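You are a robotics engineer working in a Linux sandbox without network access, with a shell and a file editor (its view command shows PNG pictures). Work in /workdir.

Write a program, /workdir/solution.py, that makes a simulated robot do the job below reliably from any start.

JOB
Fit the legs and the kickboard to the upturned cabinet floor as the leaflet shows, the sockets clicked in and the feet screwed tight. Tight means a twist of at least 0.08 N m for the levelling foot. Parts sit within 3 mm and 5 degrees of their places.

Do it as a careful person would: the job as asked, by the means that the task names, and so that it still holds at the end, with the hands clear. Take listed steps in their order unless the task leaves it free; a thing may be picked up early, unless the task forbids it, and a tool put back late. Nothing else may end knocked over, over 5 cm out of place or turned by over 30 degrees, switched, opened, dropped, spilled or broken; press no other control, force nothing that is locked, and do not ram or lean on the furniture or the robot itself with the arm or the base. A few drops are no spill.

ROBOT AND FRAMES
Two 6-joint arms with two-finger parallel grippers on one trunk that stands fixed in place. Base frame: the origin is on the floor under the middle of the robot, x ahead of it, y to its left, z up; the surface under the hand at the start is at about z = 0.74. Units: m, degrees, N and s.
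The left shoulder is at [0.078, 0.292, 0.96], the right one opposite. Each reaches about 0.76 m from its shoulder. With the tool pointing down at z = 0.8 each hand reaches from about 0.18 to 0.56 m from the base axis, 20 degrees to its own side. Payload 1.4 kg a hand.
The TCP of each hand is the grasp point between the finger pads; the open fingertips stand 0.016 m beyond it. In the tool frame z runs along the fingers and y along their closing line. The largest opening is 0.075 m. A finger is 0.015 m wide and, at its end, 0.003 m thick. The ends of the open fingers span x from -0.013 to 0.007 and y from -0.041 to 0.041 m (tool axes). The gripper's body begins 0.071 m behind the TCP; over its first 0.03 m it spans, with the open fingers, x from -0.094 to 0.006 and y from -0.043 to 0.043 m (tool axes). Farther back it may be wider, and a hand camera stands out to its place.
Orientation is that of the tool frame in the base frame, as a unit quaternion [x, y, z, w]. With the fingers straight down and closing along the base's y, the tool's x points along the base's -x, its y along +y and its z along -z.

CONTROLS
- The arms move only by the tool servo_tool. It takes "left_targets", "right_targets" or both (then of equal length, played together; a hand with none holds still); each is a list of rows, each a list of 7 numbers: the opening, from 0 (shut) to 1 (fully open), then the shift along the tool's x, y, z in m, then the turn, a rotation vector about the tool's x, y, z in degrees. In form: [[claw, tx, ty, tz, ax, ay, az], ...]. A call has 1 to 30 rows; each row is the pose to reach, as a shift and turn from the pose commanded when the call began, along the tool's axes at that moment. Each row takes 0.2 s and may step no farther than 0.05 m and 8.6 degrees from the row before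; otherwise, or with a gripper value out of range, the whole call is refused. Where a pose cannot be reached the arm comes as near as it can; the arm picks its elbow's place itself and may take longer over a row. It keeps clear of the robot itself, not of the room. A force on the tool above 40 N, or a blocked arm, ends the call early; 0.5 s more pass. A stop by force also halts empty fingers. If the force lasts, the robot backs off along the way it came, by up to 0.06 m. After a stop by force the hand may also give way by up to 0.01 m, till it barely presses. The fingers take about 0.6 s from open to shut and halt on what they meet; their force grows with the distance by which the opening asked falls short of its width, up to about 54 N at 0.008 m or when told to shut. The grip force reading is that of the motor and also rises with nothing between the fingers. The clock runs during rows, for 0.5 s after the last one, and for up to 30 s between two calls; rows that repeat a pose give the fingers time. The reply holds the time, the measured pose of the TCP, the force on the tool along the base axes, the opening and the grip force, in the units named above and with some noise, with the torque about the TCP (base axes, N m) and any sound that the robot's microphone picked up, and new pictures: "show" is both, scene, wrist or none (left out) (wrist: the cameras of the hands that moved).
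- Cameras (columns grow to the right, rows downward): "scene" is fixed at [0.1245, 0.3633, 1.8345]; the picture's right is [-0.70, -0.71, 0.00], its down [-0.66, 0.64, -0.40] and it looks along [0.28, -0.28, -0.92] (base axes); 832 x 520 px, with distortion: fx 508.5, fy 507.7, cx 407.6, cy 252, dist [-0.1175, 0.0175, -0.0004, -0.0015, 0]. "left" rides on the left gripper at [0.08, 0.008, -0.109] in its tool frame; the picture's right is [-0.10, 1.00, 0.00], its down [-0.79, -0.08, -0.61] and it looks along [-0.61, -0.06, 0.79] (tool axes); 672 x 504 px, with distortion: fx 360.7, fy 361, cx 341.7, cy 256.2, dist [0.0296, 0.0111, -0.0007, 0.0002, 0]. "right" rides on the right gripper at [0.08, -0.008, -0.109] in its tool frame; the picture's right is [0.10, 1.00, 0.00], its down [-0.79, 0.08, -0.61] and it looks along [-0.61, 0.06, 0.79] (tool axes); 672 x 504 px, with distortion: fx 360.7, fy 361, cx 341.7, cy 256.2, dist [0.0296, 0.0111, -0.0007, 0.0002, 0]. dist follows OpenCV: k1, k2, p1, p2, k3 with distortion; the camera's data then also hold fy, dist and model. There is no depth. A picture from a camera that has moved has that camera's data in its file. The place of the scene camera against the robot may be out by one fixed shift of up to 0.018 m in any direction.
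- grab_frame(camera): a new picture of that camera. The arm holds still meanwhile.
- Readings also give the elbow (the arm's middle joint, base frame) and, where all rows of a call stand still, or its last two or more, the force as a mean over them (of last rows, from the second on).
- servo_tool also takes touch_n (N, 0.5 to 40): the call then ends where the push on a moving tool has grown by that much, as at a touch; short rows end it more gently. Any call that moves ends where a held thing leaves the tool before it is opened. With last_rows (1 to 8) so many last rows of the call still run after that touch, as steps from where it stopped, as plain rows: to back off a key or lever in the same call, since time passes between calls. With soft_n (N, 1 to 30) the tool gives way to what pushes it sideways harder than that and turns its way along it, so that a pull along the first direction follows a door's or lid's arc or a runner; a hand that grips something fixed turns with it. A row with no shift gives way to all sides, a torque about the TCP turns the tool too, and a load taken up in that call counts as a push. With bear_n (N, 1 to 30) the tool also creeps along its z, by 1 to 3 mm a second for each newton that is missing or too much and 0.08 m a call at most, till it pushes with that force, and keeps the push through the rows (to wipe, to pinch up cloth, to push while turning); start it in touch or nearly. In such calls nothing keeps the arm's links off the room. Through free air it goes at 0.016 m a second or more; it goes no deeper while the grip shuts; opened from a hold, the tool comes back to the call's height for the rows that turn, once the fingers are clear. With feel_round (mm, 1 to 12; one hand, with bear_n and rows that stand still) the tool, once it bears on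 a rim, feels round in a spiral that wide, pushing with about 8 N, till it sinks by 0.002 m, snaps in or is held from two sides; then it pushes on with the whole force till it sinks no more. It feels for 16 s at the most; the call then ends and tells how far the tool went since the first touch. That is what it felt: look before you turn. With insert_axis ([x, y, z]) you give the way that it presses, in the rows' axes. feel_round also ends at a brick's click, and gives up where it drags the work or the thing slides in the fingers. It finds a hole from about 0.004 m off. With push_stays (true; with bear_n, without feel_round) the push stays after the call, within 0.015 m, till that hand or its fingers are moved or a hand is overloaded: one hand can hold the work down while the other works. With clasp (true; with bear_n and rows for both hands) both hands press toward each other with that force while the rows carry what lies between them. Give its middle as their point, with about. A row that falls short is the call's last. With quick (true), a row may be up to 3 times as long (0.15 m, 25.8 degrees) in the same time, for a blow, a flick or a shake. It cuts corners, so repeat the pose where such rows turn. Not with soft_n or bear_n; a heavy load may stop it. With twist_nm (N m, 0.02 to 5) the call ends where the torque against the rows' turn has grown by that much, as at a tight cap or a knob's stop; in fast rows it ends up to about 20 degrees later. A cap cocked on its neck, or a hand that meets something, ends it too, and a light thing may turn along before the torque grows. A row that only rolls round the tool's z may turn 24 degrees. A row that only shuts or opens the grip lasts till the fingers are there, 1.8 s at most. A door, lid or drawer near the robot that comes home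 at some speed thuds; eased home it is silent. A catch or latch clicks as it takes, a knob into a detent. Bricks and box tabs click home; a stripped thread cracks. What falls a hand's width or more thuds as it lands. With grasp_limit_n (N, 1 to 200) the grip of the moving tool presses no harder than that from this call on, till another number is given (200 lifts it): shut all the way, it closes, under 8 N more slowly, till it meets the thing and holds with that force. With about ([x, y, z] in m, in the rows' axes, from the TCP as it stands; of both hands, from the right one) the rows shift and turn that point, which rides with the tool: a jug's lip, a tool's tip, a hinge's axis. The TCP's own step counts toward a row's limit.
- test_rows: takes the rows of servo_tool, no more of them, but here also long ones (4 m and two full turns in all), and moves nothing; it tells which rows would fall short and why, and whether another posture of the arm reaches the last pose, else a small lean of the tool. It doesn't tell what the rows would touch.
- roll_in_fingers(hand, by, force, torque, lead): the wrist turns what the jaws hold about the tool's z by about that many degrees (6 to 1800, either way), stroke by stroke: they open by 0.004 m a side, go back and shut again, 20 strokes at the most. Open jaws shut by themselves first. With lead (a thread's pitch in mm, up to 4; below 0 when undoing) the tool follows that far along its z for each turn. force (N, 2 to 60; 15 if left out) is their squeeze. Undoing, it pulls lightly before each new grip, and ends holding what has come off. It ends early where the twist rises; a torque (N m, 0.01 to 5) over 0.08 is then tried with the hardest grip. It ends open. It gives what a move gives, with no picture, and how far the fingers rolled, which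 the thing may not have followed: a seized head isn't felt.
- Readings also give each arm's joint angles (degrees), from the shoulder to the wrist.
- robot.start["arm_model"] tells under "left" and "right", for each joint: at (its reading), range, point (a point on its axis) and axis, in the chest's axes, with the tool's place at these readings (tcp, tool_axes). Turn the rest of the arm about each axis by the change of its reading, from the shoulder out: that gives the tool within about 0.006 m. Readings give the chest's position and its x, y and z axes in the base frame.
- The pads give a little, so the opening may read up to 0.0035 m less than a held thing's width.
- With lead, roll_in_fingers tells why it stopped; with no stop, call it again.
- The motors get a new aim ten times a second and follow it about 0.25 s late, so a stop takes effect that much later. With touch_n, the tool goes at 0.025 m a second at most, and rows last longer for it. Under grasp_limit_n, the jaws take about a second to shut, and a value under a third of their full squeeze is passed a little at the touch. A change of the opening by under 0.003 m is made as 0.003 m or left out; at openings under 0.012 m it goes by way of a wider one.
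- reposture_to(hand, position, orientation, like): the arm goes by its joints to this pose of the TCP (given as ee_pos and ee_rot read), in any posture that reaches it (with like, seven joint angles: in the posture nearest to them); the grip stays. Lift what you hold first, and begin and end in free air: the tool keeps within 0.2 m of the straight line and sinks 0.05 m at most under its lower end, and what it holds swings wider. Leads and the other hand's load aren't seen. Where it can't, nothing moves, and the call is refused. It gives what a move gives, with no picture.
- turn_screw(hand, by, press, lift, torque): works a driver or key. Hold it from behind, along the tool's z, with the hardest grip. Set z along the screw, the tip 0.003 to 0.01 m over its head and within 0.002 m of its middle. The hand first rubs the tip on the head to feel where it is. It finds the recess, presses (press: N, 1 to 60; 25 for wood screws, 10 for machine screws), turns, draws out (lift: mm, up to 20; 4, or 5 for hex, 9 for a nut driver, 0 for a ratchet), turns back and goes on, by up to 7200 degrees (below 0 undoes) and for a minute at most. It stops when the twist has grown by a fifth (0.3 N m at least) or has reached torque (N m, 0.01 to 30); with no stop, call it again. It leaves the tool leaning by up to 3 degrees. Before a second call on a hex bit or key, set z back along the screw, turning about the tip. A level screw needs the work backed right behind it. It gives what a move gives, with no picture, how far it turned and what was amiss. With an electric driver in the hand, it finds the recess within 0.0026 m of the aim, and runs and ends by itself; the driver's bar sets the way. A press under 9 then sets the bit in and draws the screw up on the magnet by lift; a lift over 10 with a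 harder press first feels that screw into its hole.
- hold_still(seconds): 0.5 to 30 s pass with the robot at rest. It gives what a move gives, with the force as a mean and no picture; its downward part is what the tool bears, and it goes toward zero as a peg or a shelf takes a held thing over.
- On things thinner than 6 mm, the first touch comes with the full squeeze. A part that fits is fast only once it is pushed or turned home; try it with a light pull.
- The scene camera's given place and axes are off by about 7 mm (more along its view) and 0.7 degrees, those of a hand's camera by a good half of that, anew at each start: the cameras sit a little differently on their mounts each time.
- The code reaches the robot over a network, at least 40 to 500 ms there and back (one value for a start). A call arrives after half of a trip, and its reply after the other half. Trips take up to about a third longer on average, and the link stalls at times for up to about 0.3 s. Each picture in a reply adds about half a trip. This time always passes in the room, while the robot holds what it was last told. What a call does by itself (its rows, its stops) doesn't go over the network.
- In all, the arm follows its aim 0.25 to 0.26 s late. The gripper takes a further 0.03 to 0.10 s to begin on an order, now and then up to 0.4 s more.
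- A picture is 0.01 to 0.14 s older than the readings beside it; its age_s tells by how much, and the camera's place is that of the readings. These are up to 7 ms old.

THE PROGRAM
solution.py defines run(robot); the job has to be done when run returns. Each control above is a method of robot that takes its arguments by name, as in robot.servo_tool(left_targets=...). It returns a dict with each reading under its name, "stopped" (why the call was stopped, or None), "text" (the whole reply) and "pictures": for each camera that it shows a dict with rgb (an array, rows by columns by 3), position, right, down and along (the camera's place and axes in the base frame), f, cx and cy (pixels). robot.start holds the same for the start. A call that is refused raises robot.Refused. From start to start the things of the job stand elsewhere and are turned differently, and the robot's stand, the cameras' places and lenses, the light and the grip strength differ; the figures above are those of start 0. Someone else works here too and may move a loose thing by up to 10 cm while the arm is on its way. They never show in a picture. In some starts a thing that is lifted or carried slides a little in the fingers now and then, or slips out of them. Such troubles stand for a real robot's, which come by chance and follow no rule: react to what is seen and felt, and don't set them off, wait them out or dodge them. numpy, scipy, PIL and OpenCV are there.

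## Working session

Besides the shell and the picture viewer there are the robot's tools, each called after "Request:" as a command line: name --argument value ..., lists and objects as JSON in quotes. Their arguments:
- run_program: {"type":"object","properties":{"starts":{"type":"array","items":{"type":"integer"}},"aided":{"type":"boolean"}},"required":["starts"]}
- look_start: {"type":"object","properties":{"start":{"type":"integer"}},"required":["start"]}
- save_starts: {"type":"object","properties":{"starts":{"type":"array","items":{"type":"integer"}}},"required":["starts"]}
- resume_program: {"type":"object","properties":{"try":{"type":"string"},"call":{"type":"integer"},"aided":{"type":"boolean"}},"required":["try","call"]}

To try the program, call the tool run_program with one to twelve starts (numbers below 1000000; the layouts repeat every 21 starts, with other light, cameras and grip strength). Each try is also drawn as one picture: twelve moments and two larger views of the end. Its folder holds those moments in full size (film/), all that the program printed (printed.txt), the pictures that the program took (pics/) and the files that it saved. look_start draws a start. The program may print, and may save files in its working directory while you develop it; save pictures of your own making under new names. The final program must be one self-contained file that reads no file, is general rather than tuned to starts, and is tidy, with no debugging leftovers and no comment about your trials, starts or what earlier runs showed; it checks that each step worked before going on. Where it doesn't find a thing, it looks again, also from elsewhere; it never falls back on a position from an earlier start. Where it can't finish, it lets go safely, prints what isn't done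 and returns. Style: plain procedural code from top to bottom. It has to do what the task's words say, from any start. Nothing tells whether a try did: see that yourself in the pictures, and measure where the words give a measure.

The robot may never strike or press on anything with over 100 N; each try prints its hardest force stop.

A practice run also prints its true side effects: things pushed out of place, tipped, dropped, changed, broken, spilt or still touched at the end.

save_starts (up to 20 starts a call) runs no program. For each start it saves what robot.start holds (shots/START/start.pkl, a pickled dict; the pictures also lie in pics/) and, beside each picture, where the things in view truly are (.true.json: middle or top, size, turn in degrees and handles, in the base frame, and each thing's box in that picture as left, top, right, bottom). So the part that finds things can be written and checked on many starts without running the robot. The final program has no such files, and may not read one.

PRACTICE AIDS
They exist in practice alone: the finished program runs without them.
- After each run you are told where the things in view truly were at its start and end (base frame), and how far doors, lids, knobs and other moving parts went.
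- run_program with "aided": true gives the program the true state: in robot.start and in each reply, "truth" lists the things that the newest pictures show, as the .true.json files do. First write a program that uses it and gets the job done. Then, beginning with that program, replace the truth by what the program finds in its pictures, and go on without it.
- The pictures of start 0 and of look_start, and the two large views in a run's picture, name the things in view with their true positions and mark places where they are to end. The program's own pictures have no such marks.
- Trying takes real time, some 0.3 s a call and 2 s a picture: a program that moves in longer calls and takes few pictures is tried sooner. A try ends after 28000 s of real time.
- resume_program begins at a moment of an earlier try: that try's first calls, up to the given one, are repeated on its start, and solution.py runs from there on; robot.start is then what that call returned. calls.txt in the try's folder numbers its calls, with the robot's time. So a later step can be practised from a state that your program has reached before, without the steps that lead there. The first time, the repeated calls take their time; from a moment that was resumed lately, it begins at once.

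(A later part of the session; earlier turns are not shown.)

```bash
cd /workdir; wc -l src/*; cat src/p70_fitting*
```

```text
   110 src/p00_head.py
   137 src/p10_shapes.py
   226 src/p20_vision.py
   107 src/p30_arm.py
   262 src/p40_moving.py
   255 src/p45_clearance.py
   238 src/p50_calibration.py
   359 src/p55_survey.py
   308 src/p60_planning.py
   301 src/p65_handling.py
   320 src/p70_fitting.py
   119 src/p80_board.py
   110 src/p90_run.py
  2852 total
# ---------------------------------------------------------------- fitting the small parts

THREAD = 0.012
PITCH = 0.004
# Per part: the heights over home and the pushes by which it goes down, once it has entered.
WAYS_DOWN = {"socket": [(-0.0005, force) for force in (8, 16, 22, 28, 33)],
             "leg": [(0.002, 0), (-0.001, 4)],
             "clip": [(0.055, 0), (0.04, 0), (0.022, 0), (0.005, 0), (-0.001, 4)],
             "foot": [(THREAD + 0.008, 0), (THREAD + 0.002, 0), (THREAD - 0.002, 0)]}


def fitted(kind, seat):
    return next((t for t in things_of(kind) if t.get("seat") == seat), None)


def floor_near(view, seat, others):
    """The floor's pose as a view has it, weighted toward one seat."""
    things = floor_things(WORLD["floor"]["pose"])
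    things.insert(0, things.pop(seat + 1))
    things += [t for t in obstacles() if "seat" in t and t["kind"] in ("socket", "leg")]
    others = drawn(WORLD["floor"], *things) + others
    slack = np.r_[0.006, 0.006, 0.002, 0.005, 0.005, 0.02]
    fit = fit_edges([view], things, others, slack, (10, 5, 3, 2))
    if fit["share"] < 0.85:
        fit = better(fit, *(fit_edges([view], things, others, slack, reaches)
                            for reaches in (NARROW, (18, 10, 5, 3, 2))))
    dbg_fit("floor", [view], things, others, fit)  #D
    if fit["share"] < 0.55 or fit["count"] < 25:
        raise RuntimeError("the cabinet floor isn't where it was")
    move_floor(standing(fit["pose"], FLOOR_TOP) @ frame(place=-SEATS[seat]))
    return fit["pose"] @ frame(place=-SEATS[seat])


def sight_home(view, seat, target):
    """The held part's fitted pose as a view has it; target gives it in the floor's frame."""
    held = ARMS[view["hand"]]["held"]
    held["thing"]["pose"] = view["tool"] @ held["grip"]
    return floor_near(view, seat, [held["thing"]]) @ target


def best_target(hand, seat):
    """The held part's fitted pose in the floor's frame, turned as suits the grip."""
    held = ARMS[hand]["held"]
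    kind = held["thing"]["kind"]
    costs = seat_costs(hand, held["thing"], seat, inverse(held["grip"])[None], 1.0)[:, 0]
    if not np.isfinite(costs.min()):
        raise RuntimeError("the %s can't be fitted as it is held" % kind)
    return home_of(kind, seat, turns_of(kind)[costs.argmin()])


def line_up(hand, seat):
    """Measure the held part beside its seat and bring it over that. Returns its target."""
    rim = FITS[ARMS[hand]["held"]["thing"]["kind"]][1]
    show_part(hand, over(WORLD["floor"]["pose"] @ best_target(hand, seat), rim + 0.018))
    target = best_target(hand, seat)
    waiting = tool_for(hand, over(WORLD["floor"]["pose"] @ target, rim + 0.016))
    if leeway(joints_for(hand, waiting)) > -4 * DEG:
        travel(hand, joints_for(hand, waiting), 0.6)
    return target


def hover(hand, seat, target, home):
    """Bring the held part to just over the rim. Returns its fitted pose and whether it is true.

    The second joint alone lets the part down the last bit, so the part waits on that joint's arc.
    """
    kind = ARMS[hand]["held"]["thing"]["kind"]
    rim = over(home, FITS[kind][1])
    drop = jacobian(hand, joints_for(hand, tool_for(hand, rim)), rim[:3, 3])[:3, 1]
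    drop /= -drop[2]
    waiting = tool_for(hand, shifted(rim, -0.005 * drop))
    reply = run_in(hand, joints_for(hand, waiting), show="wrist")
    for trims in range(5):
        view = hand_view(hand, reply)
        if kind == "socket":
            measure_grip(view, False)
        home = sight_home(view, seat, target)
        place = part_now(hand)[:3, 3]
        miss = place - over(home, FITS[kind][1])[:3, 3]
        height, miss = miss[2], miss + miss[2] * drop
        dbg("hover", kind, trims, height / MM, (miss / MM).round(1))  #D
        if height < 0.013 and np.linalg.norm(miss) < FITS[kind][2]:
            return home, True
        if trims == 4 or not 0.0005 < height < 0.013 or np.linalg.norm(miss) > 0.008:
            return home, False
        reply = trim(hand, place, miss, show="wrist")


def let_down(hand, rim):
    """Lower the held part to just under a rim, by the second joint alone."""
    goal = posture(hand)
    goal[1] -= (height_over(hand, rim) + 0.002) / jacobian(hand, goal, rim[:3, 3])[2, 1]
    for more in (0.2, 0.7, 1.2):
        follow(hand, np.linspace(posture(hand), goal + (0, more * DEG, 0, 0, 0, 0), 5)[1:])
        dbg_part("dropped", hand, rim)  #D
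        if height_over(hand, rim) < 0.0005:
            return


def enter(hand, seat, target):
    """Let the held part down on its seat until it sinks in. Returns its fitted pose, if it does."""
    kind = ARMS[hand]["held"]["thing"]["kind"]
    rim, depth = FITS[kind][1], 0.005 if kind == "socket" else 0.008
    home = WORLD["floor"]["pose"] @ target
    for _ in range(4):
        home, true = hover(hand, seat, target, home)
        if not true:
            continue
        let_down(hand, over(home, rim))
        height = min(rim - depth, height_over(hand, home) - 0.001)
        view = hand_view(hand, lower(hand, home, height, 0, show="wrist"))
        home = sight_home(view, seat, target)
        miss = apply(inverse(over(home, rim)), part_now(hand)[:3, 3])
        dbg_part("landed %d" % _, hand, over(home, rim))  #D
        allowed = (0.01 if miss[2] < -0.007 else 0.003 if miss[2] < -0.4 * depth
                   else 0.0008 * (kind == "socket"))
        if np.hypot(*miss[:2]) < allowed:
            return home
    return None


def push_home(hand, seat, target, home):
    """Take a part that has entered all the way down. Tells whether it got there."""
    kind = ARMS[hand]["held"]["thing"]["kind"]
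    WORLD["sounds"] = ""
    for height, force in WAYS_DOWN[kind]:
        lower(hand, home, height, force)
        if kind == "socket" and "snap" in WORLD["sounds"]:
            return True
        if height_over(hand, home) > height + 0.012:
            return False
    for _ in range(3):
        view = hand_view(hand, relax(hand, show="wrist"))
        measure_grip(view, False)
        home = sight_home(view, seat, target)
        miss = step_between(over(home, THREAD * (kind == "foot")), part_now(hand))
        dbg("pushed", kind, mmd(miss))  #D
        square = kind != "clip" or abs(miss[5]) < 2 * DEG
        if square and miss[2] < (0.0012 if kind == "socket" else 0.004):
            return True
        lower(hand, home, *WAYS_DOWN[kind][-1])
    return False


def seated_pose(kind, seat, pose):
    """A part's pose on its seat, if a measured pose in the floor's frame is about that."""
    keyed = kind in ("socket", "leg")
    home = home_of(kind, seat, yaw_of(pose) - keyed * wrap(yaw_of(pose), np.pi / 2))
    miss, thread = pose[:3, 3] - home[:3, 3], THREAD * (kind == "foot")
    dbg("seated?", kind, mmd(step_between(home, pose)), yaw_of(pose) / DEG)  #D
    proud = {"socket": 0.005 if "snap" in WORLD["sounds"] else 0.0025,
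             "foot": THREAD + 0.007}.get(kind, 0.005)
    if np.hypot(*miss[:2]) > 0.005 or tilt_of(pose) > 6 * DEG or miss[2] > proud:
        return None
    if abs(yaw_of(pose)) > {"clip": 4, "board": 1.4}.get(kind, 180) * DEG:
        return None
    return WORLD["floor"]["pose"] @ over(home, np.clip(miss[2], 0, thread))


def on_thread(hand):
    """Whether the hand holds a foot that is in its leg, and would lift the leg with it."""
    starts = apply(WORLD["floor"]["pose"], SEATS + (FITS["foot"][0] + THREAD) * UP)
    return (ARMS[hand]["held"]["thing"]["kind"] == "foot"
            and np.linalg.norm(starts - part_now(hand)[:3, 3], axis=1).min() < 0.009)


def fit_part(hand, seat):
    """Fit the held part, and see that it stays."""
    thing = ARMS[hand]["held"]["thing"]
    kind = thing["kind"]
    for _ in range(4):
        target = line_up(hand, seat)
        home = enter(hand, seat, target)
        if (home is not None and push_home(hand, seat, target, home)) or on_thread(hand):
            break
        rise = FITS[kind][1] + 0.018 - height_over(hand, WORLD["floor"]["pose"] @ target)
        unhindered(hand, glide(hand, raised(hand, max(rise, 0.005)), 0.2))
    else:
        raise RuntimeError("the %s doesn't go into its place" % kind)
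    view = let_go(hand)
    target = over(target, THREAD * (kind == "foot"))
    thing["pose"] = WORLD["floor"]["pose"] @ target
    floor = floor_near(view, seat, [])
    thing["pose"] = floor @ target
    fit = measure(view, thing, spread(3, 3), (10, 5, 3, 2))
    pose = seated_pose(kind, seat, inverse(floor) @ fit["pose"])
    dbg_truth(kind, thing["pose"][:2, 3])  #D
    if fit["share"] < 0.5 or pose is None:
        raise RuntimeError("the %s hasn't stayed in its place" % kind)
    thing.update(seat=seat, pose=pose)


# ---------------------------------------------------------------- screwing the feet in

KNOB = 0.055


def widest_stroke(hand, top, things):
    """Tool turns for the widest clockwise stroke about a foot, with as little pitch as will do."""
    bearing = bearing_of(hand, top)
    best, most = [], 0
    for pitch in np.arange(0, 42, 4) * DEG:
        turns = hand_turn(bearing + np.arange(78, -79, -6) * DEG, pitch)
        costs = strain(hand, frame(turns, top) @ frame(place=-PAD), WIDEST, things, 0.012, most=0.4)
        labels, count = ndimage.label(costs < 0.5)
        for label in range(1, count + 1):
            worth = (1 - costs[labels == label]).sum() * np.exp(-pitch / (45 * DEG))
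            if worth > most:
                best, most = turns[labels == label], worth
    return most, hand, best


def knob_of(foot):
    return apply(foot["pose"], KNOB * UP)


def sight_foot(view, foot):
    """Measure a foot in its leg. Returns how far it has yet to go in."""
    slack = np.r_[0.003, 0.003, 0.003, 0.02, 0.02, 0.3]
    fit = measure(view, foot, slack, (14, 6, 3, 2))
    for shift in prism(circle(0.006, 6), 0, 0)[:6]:
        if fit["share"] < 0.7:
            start = dict(foot, pose=shifted(foot["pose"], shift))
            fit = better(fit, measure(view, start, slack, (22, 11, 5, 3, 2)))
    if fit["share"] < 0.5:
        raise RuntimeError("a foot isn't where it was")
    home = WORLD["floor"]["pose"] @ home_of("foot", foot["seat"])
    height = fit["pose"][2, 3] - home[2, 3]
    foot["pose"] = over(standing(fit["pose"], home[2, 3]), np.clip(height, 0, THREAD))
    dbg("foot height", height / MM)  #D
    dbg_truth("foot", home[:2, 3])  #D
    return height


def turn_in(hand, foot, turns, height):
    """Make a stroke with the held foot, bit by bit near the thread's end. Tells if it got stiff."""
    tool, knob = tool_now(hand), knob_of(foot)
    knob -= tool[:3, 1] * (tool[:3, 1] @ (knob - tool[:3, 3]))
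    sink = np.minimum(PITCH * np.arange(len(turns)) / 60, max(height, 0))
    tools = over(frame(turns @ turns[0].T, knob) @ shifted(tool, -knob), -sink)[1:]
    for bit in np.array_split(tools, 1 if height > 0.0065 else len(tools) // 3):
        reply = follow(hand, joints_for(hand, bit), twist_nm=0.15)
        dbg_arm("turned", hand, bit[-1])  #D
        if not holds(hand, "foot"):
            raise RuntimeError("the fingers have slipped off a foot")
        if reply["stopped"] or reply[hand + "_wrist_torque"][2] > 0.26:
            return True
    return False


def resists(hand, knob):
    """Twist the held foot a little further with the hardest grip. Tells whether it stays behind."""
    set_claw(hand, 0.0, 6, grasp_limit_n=200)
    goal = frame(rot_z(-4 * DEG), knob) @ shifted(tool_now(hand), -knob)
    follow(hand, joints_for(hand, goal), rest=3)
    short = step_between(goal, tool_now(hand))[5]
    dbg_arm("twist", hand, goal)  #D
    relax(hand)
    return short > 1.5 * DEG


def leans(view, foot):
    """Whether a foot stands off its socket's axis, as it does when that has been levered up."""
    sight_foot(view, foot)
    place = apply(inverse(floor_near(view, foot["seat"], [foot])), knob_of(foot))
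    dbg("lean", (place - SEATS[foot["seat"]])[:2] / MM)  #D
    return np.linalg.norm((place - SEATS[foot["seat"]])[:2]) > 0.0043


def press_on(hand, foot, turn):
    """Press on a foot with the shut fingers, so that its socket clicks in again."""
    tool = frame(turn, knob_of(foot) + 0.009 * UP) @ frame(place=(0.002, 0, -0.016))
    unhindered(hand, glide(hand, over(tool, 0.02)))
    set_claw(hand, 0.0)
    run_in(hand, joints_for(hand, over(tool, 0.003)))
    WORLD["sounds"] = ""
    for force in (0, 3, 10, 17, 23):
        q = joints_for(hand, over(tool, tool_now(hand)[2, 3] - tool[2, 3] - 0.003))
        reply = follow(hand, q, load=-force * jacobian(hand, q)[2], rest=2)
        dbg_arm("pressed", hand, tool)  #D
        if reply["stopped"] or "snap" in WORLD["sounds"] or reply[hand + "_wrist_force"][2] > 25:
            break
    unhindered(hand, glide(hand, over(tool, 0.02)))


def screw_tight(foot):
    """Turn a foot in by its knob, stroke by stroke, until it is down and tight, and upright."""
    things = obstacles(foot, fitted("leg", foot["seat"]))
    strokes = [widest_stroke(hand, knob_of(foot) - THREAD * UP, things) for hand in HANDS]
    _, hand, turns = max(strokes, key=lambda stroke: stroke[0])
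    if len(turns) < 5:
        raise RuntimeError("no hand has room to turn a foot")
    dbg("STROKE", hand, len(turns), np.arccos(-turns[0][2, 2]) / DEG)  #D
    park(other_hand(hand))
    reached = middle = len(turns) // 2
    above = drawn_up(hand, frame(turns[middle], knob_of(foot)) @ frame(place=-PAD), 0.03)
    reply = travel(hand, joints_for(hand, above), claw=1.0, rest=2, show="wrist")
    sight_foot(hand_view(hand, reply), foot)
    check_aim(hand)
    unhindered(hand, glide(hand, frame(turns[middle], knob_of(foot)) @ frame(place=-PAD)))
    for _ in range(int(1500 / (6 * len(turns) - 12)) + 4):
        tools = frame(turns[reached::-1], knob_of(foot)) @ frame(place=-PAD)
        reply = unhindered(hand, follow(hand, joints_for(hand, tools), rest=2, show="wrist"))
        height = sight_foot(hand_view(hand, reply), foot)
        grasp(hand, "foot", 15)
        stiff = turn_in(hand, foot, turns, height)
        reached = int((turns * tool_now(hand)[:3, :3]).sum((1, 2)).argmax())
        sunk = min(PITCH * reached / 60, max(height, 0))
        foot["pose"] = over(foot["pose"], -sunk)
        tight = height - sunk < (0.005 if stiff else 0.002) and resists(hand, knob_of(foot))
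        set_claw(hand, WIDEST)
        if tight:
            break
    else:
        raise RuntimeError("a foot doesn't get tight")
    reply = unhindered(hand, glide(hand, raised(hand, 0.03), rest=2, show="wrist"))
    if leans(hand_view(hand, reply), foot):
        press_on(hand, foot, turns[middle])
    foot.update(tight=True, pose=WORLD["floor"]["pose"] @ home_of("foot", foot["seat"]))
```

```bash
cd /workdir; cat src/p00_head* src/p45_clearance*
```

```text
"""Fit sockets, legs, clips, feet and kickboard to the upturned cabinet floor.

The hand cameras measure everything against edge models of the parts. The floor's holes and
edges also calibrate the arms, whose readings are some millimetres and degrees off.
"""
from itertools import combinations, permutations, product

import cv2
import numpy as np
from scipy import ndimage
from scipy.optimize import least_squares, linear_sum_assignment
from scipy.spatial import ConvexHull
from scipy.spatial.distance import cdist
from scipy.spatial.transform import Rotation

MM = 0.001
DEG = np.pi / 180
TABLE = 0.74
AREA = np.array([(0.15, -0.62), (0.95, 0.72)])
HANDS = ("left", "right")
SIDE = {"left": 1.0, "right": -1.0}
UP = np.array([0.0, 0.0, 1.0])


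# ---------------------------------------------------------------- frames

def rot_about(axis, angle):
    """Turns about a base axis, one for each angle."""
    turn = np.zeros(np.shape(angle) + (3, 3))
    a, b = (axis + 1) % 3, (axis + 2) % 3
    turn[..., axis, axis] = 1
    turn[..., a, a] = turn[..., b, b] = np.cos(angle)
    turn[..., b, a] = np.sin(angle)
    turn[..., a, b] = -turn[..., b, a]
    return turn


def rot_x(angle):
    return rot_about(0, angle)


def rot_y(angle):
    return rot_about(1, angle)


def rot_z(angle):
    return rot_about(2, angle)


def frame(turn=np.eye(3), place=(0, 0, 0)):
    pose = np.zeros(np.broadcast_shapes(turn.shape[:-2], np.shape(place)[:-1]) + (4, 4))
    pose[..., :3, :3], pose[..., :3, 3], pose[..., 3, 3] = turn, place, 1
    return pose


def inverse(pose):
    back = np.swapaxes(pose[..., :3, :3], -1, -2)
    return frame(back, -(back @ pose[..., :3, 3:])[..., 0])


def apply(pose, points):
    """Points carried by one pose, or the same points by each of many poses."""
    points = np.asarray(points, float)
    place = pose[..., None, :3, 3] if points.ndim > 1 else pose[..., :3, 3]
    return points @ np.swapaxes(pose[..., :3, :3], -1, -2) + place


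def shifted(pose, by):
    return frame(pose[..., :3, :3], pose[..., :3, 3] + by)


def turn_of(vector):
    return cv2.Rodrigues(np.asarray(vector, float))[0]


def vector_of(turn):
    return Rotation.from_matrix(turn).as_rotvec()


def moved(pose, step):
    """The pose shifted and turned about its own origin, along the base axes."""
    return frame(turn_of(step[3:]) @ pose[:3, :3], pose[:3, 3] + step[:3])


def step_between(old, new):
    turn = new[..., :3, :3] @ np.swapaxes(old[..., :3, :3], -1, -2)
    return np.concatenate([new[..., :3, 3] - old[..., :3, 3], vector_of(turn)], -1)


def yaw_of(pose):
    return np.arctan2(pose[1, 0] - pose[0, 1], pose[0, 0] + pose[1, 1])


def tilt_of(pose):
    return np.arccos(np.clip(pose[2, 2], -1, 1))


def wrap(angle, period=2 * np.pi):
    return (angle + period / 2) % period - period / 2


def unit(vector):
    return vector / (np.linalg.norm(vector, axis=-1, keepdims=True) + 1e-12)


def spread(millimetres, degrees):
    """Standard deviations of a pose step."""
    return np.r_[np.ones(3) * millimetres * MM, np.ones(3) * degrees * DEG]


# ---------------------------------------------------------------- keeping clear

# What each thing takes up, in mm: middle, half sizes, and whether it is round about z.
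BULK = {
    "socket": [((0, 0, 8), (29, 29, 8), False), ((0, 0, 27), (23, 23, 11), True)],
    "leg": [((0, 0, 47.5), (16, 16, 47.5), True)],
    "foot": [((0, 0, 15), (10, 10, 15), True), ((0, 0, 39), (17, 17, 9), True),
             ((0, 0, 56), (27, 27, 8), True)],
    "clip": [((0, 0, 8), (21, 21, 8), True), ((0, 29, 8), (10, 10, 8), False)],
    "floor": [((0, 0, -8), (170, 120, 8), False)],
    "board": [((0, 0, 57.5), (170, 8, 57.5), False), ((-115, -12, 38), (15, 5, 16), False),
              ((115, -12, 38), (15, 5, 16), False)],
    "stand": [((0, 0, 15), (69, 30, 15), False)],
    "block": [((0, 0, 21), (78, 78, 21), False)],
    "leaflet": [((0, 0, z + 19), (215, 97 - 0.36 * z, 19), False) for z in range(0, 265, 38)],
    "trunk": [((40, 0, 800), (146, 456, 58), False), ((-20, 0, 1300), (75, 75, 500), True)],
    "shoulders": [((60, y, 900), (72, 72, 120), True) for y in (-300, 300)],
}
TRUNK = {"kind": "trunk", "pose": np.eye(4)}


def finger_balls():
    balls = []
    for z, far, radius in ((14, -10, 2), (7, -13, 2), (0, -18, 2.5), (-8, -25, 3.5), (-17, -33, 5),
                           (-28, -42, 7), (-42, -55, 10), (-58, -85, 11)):
        for x in np.linspace(7 - radius, far + radius, int(-far / (6 + radius)) + 2):
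            balls.append((x, radius, z, radius))
    return np.array(balls) * MM


FINGER_BALLS = finger_balls()
BODY_BALLS = MM * np.array(
    [(x, y, -82, 14) for x in (-80, -56, -32, -8) for y in (-32, -11, 11, 32)]
    + [(-44, 0, -120, 34), (-44, 0, -160, 38), (15, 0, -125, 8), (35, 0, -122, 8),
       (55, 0, -119, 8)]
    + [(x, y, z, radius) for x, z, radius in ((78, -118, 12), (88, -137, 18)) for y in (-6, 6)])


def skin(kind):
    """Points on a thing's surface."""
    points = []
    for middle, half, round_ in BULK[kind]:
        if round_:
            points.append(middle + prism(circle(half[0], 12), -half[2], half[2]))
            points.append(middle + layers((circle(half[0], 12), 0)))
        else:
            points.append(np.add(middle, box(*(np.linspace(-h, h, int(h / 12) + 2) for h in half))))
    return np.vstack(points) * MM


SKINS = {kind: skin(kind) for kind in ("socket", "leg", "foot", "clip", "board")}


def distance_to(thing, points):
    back, shape = inverse(thing["pose"]) / MM, np.shape(points)[:-1]
    local = (back[:3, :3] @ np.reshape(points, (-1, 3)).T + back[:3, 3:]).astype(np.float32)
    nearest = np.inf
    for middle, half, round_ in BULK[thing["kind"]]:
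        x, y, z = (np.abs(row - at) for row, at in zip(local, middle))
        out = [np.sqrt(x * x + y * y) - half[0]] if round_ else [x - half[0], y - half[1]]
        out.append(z - half[2])
        nearest = np.minimum(nearest, np.sqrt(sum(np.maximum(way, 0) ** 2 for way in out))
                             + np.minimum(np.maximum.reduce(out), 0))
    return nearest.reshape(shape) * MM


def hand_balls(opening):
    finger = FINGER_BALLS + (0, opening / 2, 0, 0)
    return np.vstack([finger, finger * (1, -1, 1, 1), BODY_BALLS])


def arm_balls(hand, q):
    """Middles and radii of balls that cover the arm's links."""
    places = chain(hand, q)[1]
    spots = [(1, 0.5, 0.045), (1, 1.0, 0.06), (2, 0.25, 0.05), (2, 0.5, 0.04), (2, 0.75, 0.04),
             (2, 1.0, 0.045), (3, 0.6, 0.05)]
    middles = [places[..., j, :] * (1 - at) + places[..., j + 1, :] * at for j, at, _ in spots]
    return np.stack(middles, -2), np.array([radius for _, _, radius in spots])


def gaps(middles, radii, things, table=True):
    """The least distance of each row of balls from the things; far ones aren't measured.

    A thing marked as tippy has a margin round it, and beyond that its distance counts by half.
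    """
    gap = (middles[..., 2] - radii).min(-1) - TABLE if table else np.ones(middles.shape[:-2])
    centres = (middles[:, 0] + middles[:, -1]) / 2
    size = np.sqrt(((middles - centres[:, None]) ** 2 @ np.ones(3)).max(-1)) + radii.max()
    for thing in things:
        margin, care = (0.005, 2) if thing.get("tippy") else (0, 1)
        near = distance_to(thing, centres) - size - margin < np.clip(gap * care, 0, 0.06)
        if near.any():
            apart = (distance_to(thing, middles[near]) - radii).min(-1) - margin
            gap[near] = np.min([gap[near], apart, apart / care], 0)
    return gap


def obstacles(*but):
    held = [arm["held"]["thing"] for arm in ARMS.values() if arm["held"]]
    return [t for t in WORLD["things"] if not any(t is other for other in list(but) + held)]


def drawn(*but):
    """The things that show in pictures, and aren't held."""
    return obstacles(*but) + [TRUNK]


def other_hand(hand):
    return HANDS[hand == "left"]


def clearance(hand, postures, opening, things, load=np.zeros((0, 4))):
    """For each posture, how clear the arm is of the things, and of the robot by its readings."""
    balls, things = np.vstack([hand_balls(opening), load]), things + [TRUNK]
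    gap = np.minimum(gaps(apply(tool_at(hand, postures), balls[:, :3]), balls[:, 3], things),
                     gaps(*arm_balls(hand, postures), things))
    postures = as_read(hand, postures)
    own, sizes = arm_balls(hand, postures)
    middles = apply(tool_at(hand, postures), balls[:, :3])
    body = [{"kind": kind, "pose": STANCE[hand]} for kind in ("trunk", "shoulders")]
    upper = np.sqrt((middles - own[:, :1]) ** 2 @ np.ones(3)) - balls[:, 3] - 0.055
    return gap, np.min([gaps(middles, balls[:, 3], body, False) - 0.004, upper.min(-1),
                        gaps(own, sizes, body[:1], False)], 0)


def load_balls(hand):
    """Points that cover what the hand holds, as balls."""
    held = ARMS[hand]["held"]
    points = apply(held["grip"], SKINS[held["thing"]["kind"]]) if held else np.zeros((0, 3))
    return np.c_[points, np.zeros(len(points))]


def rough_balls(hand, q):
    """A few balls that cover the whole arm."""
    balls = MM * np.array([(-10, 0, -10, 50), (-44, 0, -75, 75), (-44, 0, -150, 45),
                           (30, 0, -120, 20), (80, 0, -114, 25)])
    return np.vstack([np.column_stack(arm_balls(hand, q)),
                      np.c_[apply(tool_at(hand, q), balls[:, :3]), balls[:, 3]]])


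def room(hand, postures):
    """For each posture, how clear the arm and its load are of the things and the robot."""
    postures, opening = np.atleast_2d(postures), ARMS[hand]["opening"]
    held = ARMS[other_hand(hand)]["held"]
    loads = [dict(held["thing"], pose=part_now(other_hand(hand)))] if held else []
    gap = np.minimum(*clearance(hand, postures, opening, obstacles() + loads, load_balls(hand)))
    balls = np.vstack([hand_balls(opening), load_balls(hand)])
    own, sizes = arm_balls(hand, postures)
    middles = np.concatenate([apply(tool_at(hand, postures), balls[:, :3]), own], -2)
    for *middle, radius in rough_balls(other_hand(hand), posture(other_hand(hand))):
        apart = np.linalg.norm(middles - middle, axis=-1) - np.r_[balls[:, 3], sizes] - radius
        gap = np.minimum(gap, apart.min(-1) - 0.03)
    return gap


def way_room(hand, postures):
    """What room a way has to spare; near its ends it needs no more than they have."""
    path = filled(postures)
    gap = room(hand, path)
    places = tool_at(hand, path)[:, :3, 3]
    wanted, needed = 0.03, 0.012
    for end in (0, -1):
        apart = np.linalg.norm(places - places[end], axis=1) + 0.1 * np.abs(path - path[end]).max(1)
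        wanted = np.minimum(wanted, gap[end] - 0.003 + 0.25 * apart)
        needed = np.minimum(needed, gap[end] - 0.006 + 0.06 * apart)
    return (gap - wanted).min() if (gap > needed).all() else -np.inf


def as_easy(q, start, give):
    """Whether a posture keeps off the limits and a straight elbow, or is about as near as start."""
    return (leeway(q) > min(leeway(start), 0) - give * DEG
            and q[2] > min(start[2], STRAIGHT) - (2 + 2 * give) * DEG)


def lifted(hand, q, height):
    """The posture that has the hand and its load above that height, tipped as little as it can."""
    tool, _, axes = chain(hand, q)
    balls = np.vstack([hand_balls(ARMS[hand]["opening"]), load_balls(hand)])
    outward = np.cross(axes[1], UP)
    choices = product(range(0, 50, 4), range(0, 30, 2))
    for tip, back in sorted(choices, key=lambda choice: choice[0] + 3 * choice[1]):
        pose = moved(tool, np.r_[-0.01 * back * outward, -tip * DEG * axes[1]])
        rise = height - (apply(pose, balls[:, :3])[:, 2] - balls[:, 3]).min()
        if rise <= 0 and not tip and not back:
            return q
        higher = joints_for(hand, shifted(pose, max(rise, 0) * UP))
        if as_easy(higher, q, 0):
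            return higher
    return q


def way_out(hand, q, height):
    """The clearest way from a posture up to a height: at once, or drawn back first."""
    tool = tool_at(hand, q)
    inward = unit((SHOULDER[hand] - tool[:3, 3]) * (1, 1, 0))
    shifts = np.array([0 * UP, 0.03 * UP, -0.05 * tool[:3, 2], 0.03 * unit(UP + inward)])
    best, most = [q], -np.inf
    for back in joints_for(hand, shifted(tool, shifts)):
        if most < 0 and as_easy(back, q, 2):
            way = [q, back, lifted(hand, back, height)]
            best, most = max((best, most), (way, way_room(hand, way)), key=lambda pair: pair[1])
    return best


def ways_to(hand, goal):
    """Ways worth trying: over all that may stand on the table, unless the goal is near."""
    start, ends = posture(hand), []
    if np.abs(step_between(*tool_at(hand, np.array([start, goal]))) / spread(120, 25)).max() < 1:
        yield [start, goal]
    for height in (0.87, 0.9, 0.93, 0.97, 1.02):
        first, last = way_out(hand, start, height), way_out(hand, goal, height)[::-1]
        ends.append((first, last))
        yield first + last
        yield first + [lifted(hand, (first[-1] + last[0]) / 2, height)] + last
    for first, last in ends * 14:
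        between = np.array([first[-1], last[0]]) + WORLD["random"].normal(0, 18 * DEG, (2, 6))
        yield first + list(np.clip(between, LOWEST, HIGHEST)) + last


def plan_way(hand, goal):
    """Postures that lead to the goal, raised as far as the things on the way need it."""
    best, most = None, -np.inf
    for tried, way in enumerate(ways_to(hand, goal)):
        spare = way_room(hand, way)
        if spare > most:
            best, most = way, spare
        if most > -0.0004 * tried:
            break
    return best


def unhindered(hand, reply):
    if reply["stopped"]:
        raise RuntimeError("the %s arm was stopped: %s" % (hand, reply["stopped"]))
    return reply


def travel(hand, goal, pace=0.9, **options):
    """Go to a posture by a clear way, the slower the less room it has."""
    check_aim(hand)
    way = plan_way(hand, goal)
    if way is None:
        raise RuntimeError("the %s arm has no clear way" % hand)
    path = filled(way)
    paces = np.clip(room(hand, path) / 0.065, 0.2, pace)
    ARMS[hand]["sure"] &= np.ptp(path, axis=0).max() < 25 * DEG
    return unhindered(hand, follow(hand, paced(hand, path, paces), lead=NOT_DOWN, **options))


def park(hand):
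    goal = np.array([-35, -25, 75, 60, 90, 0]) * DEG
    if np.abs(posture(hand) - goal).max() > 6 * DEG:
        travel(hand, goal)
```

```bash
cd /workdir; cat src/p30_arm* src/p40_moving*
```

```text
# ---------------------------------------------------------------- arm geometry

SHOULDER = {hand: np.array([0.06, 0.3 * SIDE[hand], 0.9599]) for hand in HANDS}
LOWEST = np.array([-100, -50, 24, -84, 6, -114]) * DEG
HIGHEST = np.array([125, 114, 168, 84, 174, 114]) * DEG
MIDWAY = np.array([20, 30, 90, 40, 90, 0]) * DEG
DOWN = np.diag([-1.0, 1.0, -1.0])
# Carries poses as an arm reads them to where they are; the robot doesn't stand quite level.
STANCE = {hand: np.eye(4) for hand in HANDS}


def chain(hand, q):
    """Tool pose, joint places and joint axes; q may hold many postures."""
    side, q = SIDE[hand], np.asarray(q)
    base = STANCE[hand][:3, :3] @ rot_z(-side * q[..., 0])
    upper = base @ rot_y(q[..., 1])
    fore = upper @ rot_y(q[..., 2] - np.pi / 2)
    wrist = fore @ rot_y(q[..., 3])
    swung = wrist @ rot_z(side * (q[..., 4] - np.pi / 2))
    rolled = swung @ rot_x(-side * q[..., 5])
    links = [0 * base[..., 0], 0.02 * base[..., 0], 0.264 * upper[..., 2],
             fore @ (0.245, 0, 0.06), 0.074 * wrist[..., 0], 0 * base[..., 0]]
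    places = apply(STANCE[hand], SHOULDER[hand]) + np.cumsum(np.stack(links, -2), -2)
    axes = np.stack([-side * base[..., 2], base[..., 1], base[..., 1], base[..., 1],
                     side * wrist[..., 2], -side * swung[..., 0]], -2)
    tool = frame(rolled @ rot_y(np.pi / 2), places[..., 5, :] + rolled @ (0.1663, 0, -0.044))
    return tool, places, axes


def tool_at(hand, q):
    return chain(hand, q)[0]


def jacobian(hand, q, point=None):
    tool, places, axes = chain(hand, q)
    return np.vstack([np.cross(axes, (tool[:3, 3] if point is None else point) - places).T, axes.T])


def joints_for(hand, tool):
    """The posture for each tool pose; the elbow comes out straight where it is too far."""
    tool = inverse(STANCE[hand]) @ tool
    side, turn = SIDE[hand], tool[..., :3, :3]
    centre = tool[..., :3, 3] - turn @ (0.044, 0, 0.1663) - SHOULDER[hand]
    bearing = np.arctan2(centre[..., 1], centre[..., 0])
    local = rot_z(-bearing) @ turn
    dip = wrap(np.arctan2(-local[..., 2, 2], local[..., 0, 2]) - np.pi / 2) + np.pi / 2
    swing = np.arcsin(np.clip(local[..., 1, 2], -1, 1))
    rest = rot_z(-swing) @ rot_y(-dip) @ local
    roll = np.arctan2(rest[..., 2, 1], rest[..., 1, 1])
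    out = np.hypot(centre[..., 0], centre[..., 1]) - 0.02 - 0.074 * np.cos(dip)
    up = centre[..., 2] + 0.074 * np.sin(dip)
    upper, fore = 0.264, np.hypot(0.245, 0.06)
    bend = np.arccos(np.clip((out ** 2 + up ** 2 - upper ** 2 - fore ** 2) / (2 * upper * fore),
                             -1, 1))
    lift = np.arctan2(out, up) - np.arctan2(fore * np.sin(bend), upper + fore * np.cos(bend))
    elbow = bend + np.arctan2(0.06, 0.245)
    return np.stack([-side * bearing, lift, elbow, dip - lift - elbow + np.pi / 2,
                     np.pi / 2 + side * swing, -side * roll], -1)


def leeway(q):
    """The angle that is left to the nearest joint limit."""
    return np.minimum(q - LOWEST, HIGHEST - q).min(-1)


def bent(q, least):
    """The posture with the elbow bent at least so far, and the tool about where it was."""
    return q + np.maximum(least - q[..., 2:3], 0) * np.array([0, -0.49, 1, -0.51, 0, 0])


def bearing_of(hand, point):
    away = point - SHOULDER[hand]
    return np.arctan2(away[..., 1], away[..., 0])


def hand_turn(yaw, pitch, lean=0.0):
    """Fingers down, pitched away from the camera's side, then turned about the vertical."""
    return rot_z(yaw) @ rot_y(-np.asarray(pitch)) @ rot_x(lean) @ DOWN


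def weight_torques(hand, q):
    tool, places, axes = chain(hand, q)
    middles = (places[..., 1:4, :] + places[..., 2:5, :]) / 2
    masses = [(1.47, middles[..., 0, :], 2), (0.98, middles[..., 1, :], 3),
              (0.47, middles[..., 2, :], 4), (1.0, places[..., 5, :] + 0.07 * tool[..., :3, 2], 6)]
    return sum((np.cross(point[..., None, :] - places, -9.8 * mass * UP) * axes).sum(-1)
               * (np.arange(6) < carriers) for mass, point, carriers in masses)


# An arm's errors: joint offsets, the camera's seat, sag per N m, joint gains, and its stance.
ERRORS = np.r_[np.zeros(12), np.array([0, 0.02, 0.12, 0.4, 0.15, 0]) * DEG, np.zeros(11)]
ERROR_SPREAD = np.r_[np.full(6, 1.6 * DEG), spread(3, 0.6),
                     np.array([0.01, 0.03, 0.1, 0.3, 0.5, 0.01]) * DEG, np.full(6, 0.003),
                     0.002, 0.002, 0.004, 0.6 * DEG, 0.9 * DEG]
PLAY = np.array([0.15, 0.02, 0.0, 0.09, 0.13, 0.07]) * DEG


def joint_error(hand, q, way, errors):
    """True minus read joint angles; way tells to which side each motor pulls."""
    return (errors[:6] + errors[12:18] * weight_torques(hand, q) + errors[18:24] * (q - MIDWAY)
            - PLAY * way)


def stance_of(hand, errors):
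    return moved(frame(place=SHOULDER[hand]), np.r_[errors[24:], 0]) @ frame(place=-SHOULDER[hand])


# ---------------------------------------------------------------- moving

WORLD = {}
ARMS = {}
STIFFNESS = np.array([80.0, 80.0, 80.0, 12.0, 10.0, 10.0])
FRICTION = np.array([0.42, 1.35, 1.05, 1.05, 0.95, 0.68]) * DEG
RUN_UP = np.array([1.0, 1.8, 1.5, -3.0, 1.6, 1.3]) * DEG
# A joint may run on to its aim, so on the way over things none is led downward.
NOT_DOWN = np.array([np.inf, 0, 0, np.inf, np.inf, np.inf])
STRAIGHT = 42 * DEG
WIDEST = 0.075
BOARD_WEIGHT = 3.2


def picture_pose(picture):
    turn = Rotation.from_matrix(np.c_[picture["right"], picture["down"], picture["along"]])
    return frame(turn.as_matrix(), picture["position"])


def read_joints(hand, reply):
    """The joint readings, sharpened by the finer reading of the tool's pose."""
    q = np.array(reply[hand + "_joint angles"])[[0, 1, 3, 4, 5, 6]] * DEG
    read = STANCE[hand] @ frame(Rotation.from_quat(reply[hand + "_ee_rot"]).as_matrix(),
                                reply[hand + "_ee_pos"])
    scale = spread(0.1, 0.08)
    rows = np.vstack([jacobian(hand, q) / scale[:, None], np.eye(6) / (0.04 * DEG)])
    misses = np.r_[step_between(tool_at(hand, q), read) / scale, np.zeros(6)]
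    return q + np.linalg.lstsq(rows, misses, rcond=None)[0]


def begin(robot):
    WORLD.update(robot=robot, reply=robot.start, things=[], sightings=[], sounds="", floor=None,
                 views=[], failed=[], plan={}, known=False, ground=None, slack=0.0,
                 random=np.random.default_rng(0),
                 white={hand: np.full(3, 180.0) for hand in HANDS})
    for hand in HANDS:
        STANCE[hand] = np.eye(4)
        q = read_joints(hand, robot.start)
        ARMS[hand] = {
            "q": q, "aim": q, "sure": False, "way": np.zeros(6), "claw": 1.0, "held": None,
            "opening": WIDEST, "errors": ERRORS.copy(), "calibrated": False,
            "drag": np.c_[np.zeros(6), FRICTION],
            "doubt": np.tile(np.diag([0.7, 0.2]) ** 2, (6, 1, 1)),
            "picture": robot.start["pictures"][hand],
            "seat": inverse(tool_at(hand, q)) @ picture_pose(robot.start["pictures"][hand])}


def burden(hand, q):
    """How far the weight of the board, if the hand holds it, bends each joint."""
    held = ARMS[hand]["held"]
    if not held or held["thing"]["kind"] != "board":
        return np.zeros(6)
    middle = apply(tool_at(hand, q) @ held["grip"], 0.055 * UP)
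    return jacobian(hand, q, middle)[2] * BOARD_WEIGHT / STIFFNESS


def lag_of(hand):
    """How far each joint trails its aim, apart from its sag."""
    arm = ARMS[hand]
    return arm["aim"] - arm["q"] - arm["drag"][:, 0] - burden(hand, arm["q"])


def note(reply):
    """Take over the readings of a reply."""
    WORLD["reply"] = reply
    WORLD["sounds"] += str(reply.get("heard") or "")
    for hand, arm in ARMS.items():
        arm["q"] = read_joints(hand, reply)
        arm["opening"] = reply[hand + "_opening"]
        arm["way"] = np.tanh(3 * lag_of(hand) / FRICTION)
    return reply


def posture(hand):
    """The true joint angles."""
    arm = ARMS[hand]
    return arm["q"] + joint_error(hand, arm["q"], arm["way"], arm["errors"])


def tool_now(hand):
    return tool_at(hand, posture(hand))


def as_read(hand, q, way=0.0):
    errors = ARMS[hand]["errors"]
    return q - joint_error(hand, q - errors[:6], way, errors)


def row_lengths(hand, postures):
    """The length of each step between postures, in rows at full speed."""
    tools = tool_at(hand, postures)
    steps = step_between(tools[:-1], tools[1:])
    return np.maximum(np.linalg.norm(steps[:, :3], axis=1) / 0.042,
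                      np.linalg.norm(steps[:, 3:], axis=1) / (7.5 * DEG))


def rows_through(hand, aims):
    """The aims with as many more between them as the robot needs."""
    rows = []
    for last, aim in zip([ARMS[hand]["aim"]] + aims, aims):
        size = 4 * row_lengths(hand, np.linspace(last, aim, 5)).max()
        rows += list(np.linspace(last, aim, int(size) + 2)[1:])
    return rows


def paced(hand, path, paces):
    """Postures, one a row, along a path; they keep under its paces, start gently and end gently."""
    along = np.r_[0, np.cumsum(row_lengths(hand, path) + 1e-9)]
    limits = np.ones(len(path)) * paces
    limits[[0, -1]] = np.minimum(limits[[0, -1]], 0.15)
    speeds = np.sqrt((limits ** 2 + 0.4 * np.abs(along[:, None] - along)).min(1))
    times = np.r_[0, np.cumsum(2 * np.diff(along) / (speeds[1:] + speeds[:-1]))]
    ticks = np.linspace(0, times[-1], int(times[-1]) + 2)[1:]
    return np.column_stack([np.interp(ticks, times, angles) for angles in path.T])


def send(hand, aims, claw=None, **options):
    """Play joint aims, one a row.

    The robot's own aim isn't sure after a stop, a nearly straight elbow or a joint at its limit,
    nor after a long way.
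    """
    arm = ARMS[hand]
    arm["claw"] = arm["claw"] if claw is None else float(np.clip(claw, 0, 1))
    aims = np.clip(bent(aims, LOWEST[2]), LOWEST - 3 * DEG, HIGHEST + 3 * DEG)
    arm["sure"] &= aims[:, 2].min() > STRAIGHT and leeway(aims).min() > 0
    while len(aims):
        steps = inverse(tool_at(hand, arm["aim"])) @ tool_at(hand, aims[:30])
        turns = vector_of(steps[:, :3, :3]) / DEG
        count = np.cumprod(np.linalg.norm(turns, axis=1) < 90).sum()
        rows = np.c_[np.full(len(steps), arm["claw"]), steps[:, :3, 3], turns][:count]
        extra = {key: options[key] for key in options if key != "show" or count == len(aims)}
        reply = WORLD["robot"].servo_tool(**{hand + "_targets": rows.tolist()}, **extra)
        arm["aim"], aims = aims[count - 1], aims[count:]
        if reply["stopped"]:
            arm["aim"], arm["sure"] = read_joints(hand, reply), False
            return note(reply)
        note(reply)
        if any(key.startswith(hand + " hand out of reach") for key in reply):
            far = row_lengths(hand, np.array([arm["q"], arm["aim"]]))[0] > 0.75
            arm["aim"] = arm["q"]
            reply = dict(take_aim(hand), stopped="out of reach" if far else None, pictures={})
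            if far:
                return reply
            aims = np.array(rows_through(hand, list(aims)))
    return reply


def friction_share(hand, q):
    """The friction in the second joint grows with its load."""
    return np.where(np.arange(6) == 1, 0.3 + 0.085 * np.abs(weight_torques(hand, q)), 1.0)


def learn_drag(hand, before, sides):
    """Update the sag and friction of the joints that were just driven to these sides."""
    arm = ARMS[hand]
    went = (arm["q"] - before) * sides / DEG
    lag = arm["aim"] - arm["q"] - burden(hand, arm["q"])
    for j in np.nonzero(sides)[0]:
        doubt = arm["doubt"][j] + np.diag([0.04, 0.005])
        row = np.array([1.0, sides[j] * friction_share(hand, arm["q"])[j]])
        miss = lag[j] - row @ arm["drag"][j]
        if went[j] > 0.35 or miss * sides[j] > 0:
            gain = doubt @ row / (row @ doubt @ row + 0.3 ** 2)
            arm["drag"][j] += gain * miss
            doubt = doubt - np.outer(gain, row @ doubt)
        arm["drag"][j, 1] = np.clip(arm["drag"][j, 1], 0.5 * FRICTION[j], 1.6 * FRICTION[j])
        arm["doubt"][j] = doubt


def follow(hand, postures, claw=None, load=0.0, rest=1, lead=np.inf, **options):
    """Move through true postures, one a row, leading each joint by its friction, up to lead.

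    load holds joint torques to add; rest is the number of rows for which the last one is kept.
    """
    arm = ARMS[hand]
    if arm["q"][2] < 17 * DEG:
        take_aim(hand)
    last, way, aims = posture(hand), np.zeros(6), []
    for q in np.atleast_2d(postures):
        moves = np.abs(q - last) > 0.1 * DEG
        way = np.where(moves, np.sign(q - last), way)
        side = np.where(way != 0, way, arm["way"])
        friction = arm["drag"][:, 1] * friction_share(hand, q) * (side + way) / 2
        aims.append(as_read(hand, q, side) + arm["drag"][:, 0] + np.minimum(friction, lead)
                    + load / STIFFNESS + burden(hand, q))
        last = np.where(moves, q, last)
    rest += 3 * (aims[-1][2] < STRAIGHT)
    return send(hand, np.array(rows_through(hand, aims) + aims[-1:] * rest), claw, **options)


def sweep(hand, postures, pace, **options):
    """Move smoothly through postures."""
    return follow(hand, paced(hand, filled([posture(hand), *postures]), pace), **options)


def filled(postures):
    """The postures with more between them, in small steps."""
    return np.vstack([np.linspace(a, b, int(np.abs(a - b).max() / (2 * DEG)) + 2)
                      for a, b in zip(postures, postures[1:])])


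def glide(hand, goal, pace=0.3, **options):
    """Move the tool along the straight way to a pose."""
    start = tool_now(hand)
    poses = [moved(start, part * step_between(start, goal)) for part in np.linspace(0, 1, 7)[1:]]
    return sweep(hand, joints_for(hand, np.array(poses)), pace, **options)


def run_in(hand, q, joints=1.0, **options):
    """Come down to a posture with a run-up for the joints; from rest they would jump."""
    start = q - joints * RUN_UP
    check_aim(hand)
    unhindered(hand, sweep(hand, [start], 0.25))
    before = ARMS[hand]["q"]
    reply = unhindered(hand, follow(hand, np.linspace(start, q, 6)[1:], rest=2, **options))
    if q[2] > 34 * DEG:
        learn_drag(hand, before, np.sign(joints * RUN_UP))
    return reply


def trim(hand, point, miss, **options):
    """Make up for a level miss of a point by the wrist alone, which stops more exactly."""
    q = posture(hand)
    q[3:5] -= np.linalg.solve(jacobian(hand, q, point)[:2, 3:5], miss[:2])
    return run_in(hand, q, np.array([0, 0, 0, 0.6, 1, 0]), **options)


def relax(hand, **options):
    """Stop pushing."""
    return follow(hand, posture(hand), **options)


def set_claw(hand, opening, rows=4, **options):
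    return send(hand, np.array([ARMS[hand]["aim"]] * rows), opening / WIDEST, **options)


def take_aim(hand):
    """Give the arm a known aim again, where it stands, with the elbow bent the usual way."""
    arm, robot = ARMS[hand], WORLD["robot"]
    aim = bent(arm["q"] + arm["drag"][:, 0] + burden(hand, arm["q"]), 28 * DEG)
    tool = inverse(STANCE[hand]) @ tool_at(hand, aim)
    turn = Rotation.from_matrix(tool[:3, :3]).as_quat()
    try:
        reply = robot.reposture_to(hand=hand, position=tool[:3, 3].tolist(),
                                   orientation=turn.tolist(),
                                   like=np.insert(aim / DEG, 2, 0).tolist())
    except robot.Refused:
        dbg("take_aim refused", (aim / DEG).round())  #D
        return WORLD["reply"]
    dbg("resync", hand[0], ((arm["aim"] - aim) / DEG).round(1), ((read_joints(hand, reply) - arm["q"]) / DEG).round(1))  #D
    arm["aim"], arm["sure"] = aim, True
    return note(reply)


def check_aim(hand):
    """Renew an aim that isn't sure, or lies farther off than the arm's friction explains."""
    arm = ARMS[hand]
    if not arm["sure"] or (np.abs(lag_of(hand)) > arm["drag"][:, 1] + 0.9 * DEG).any():
        take_aim(hand)
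```

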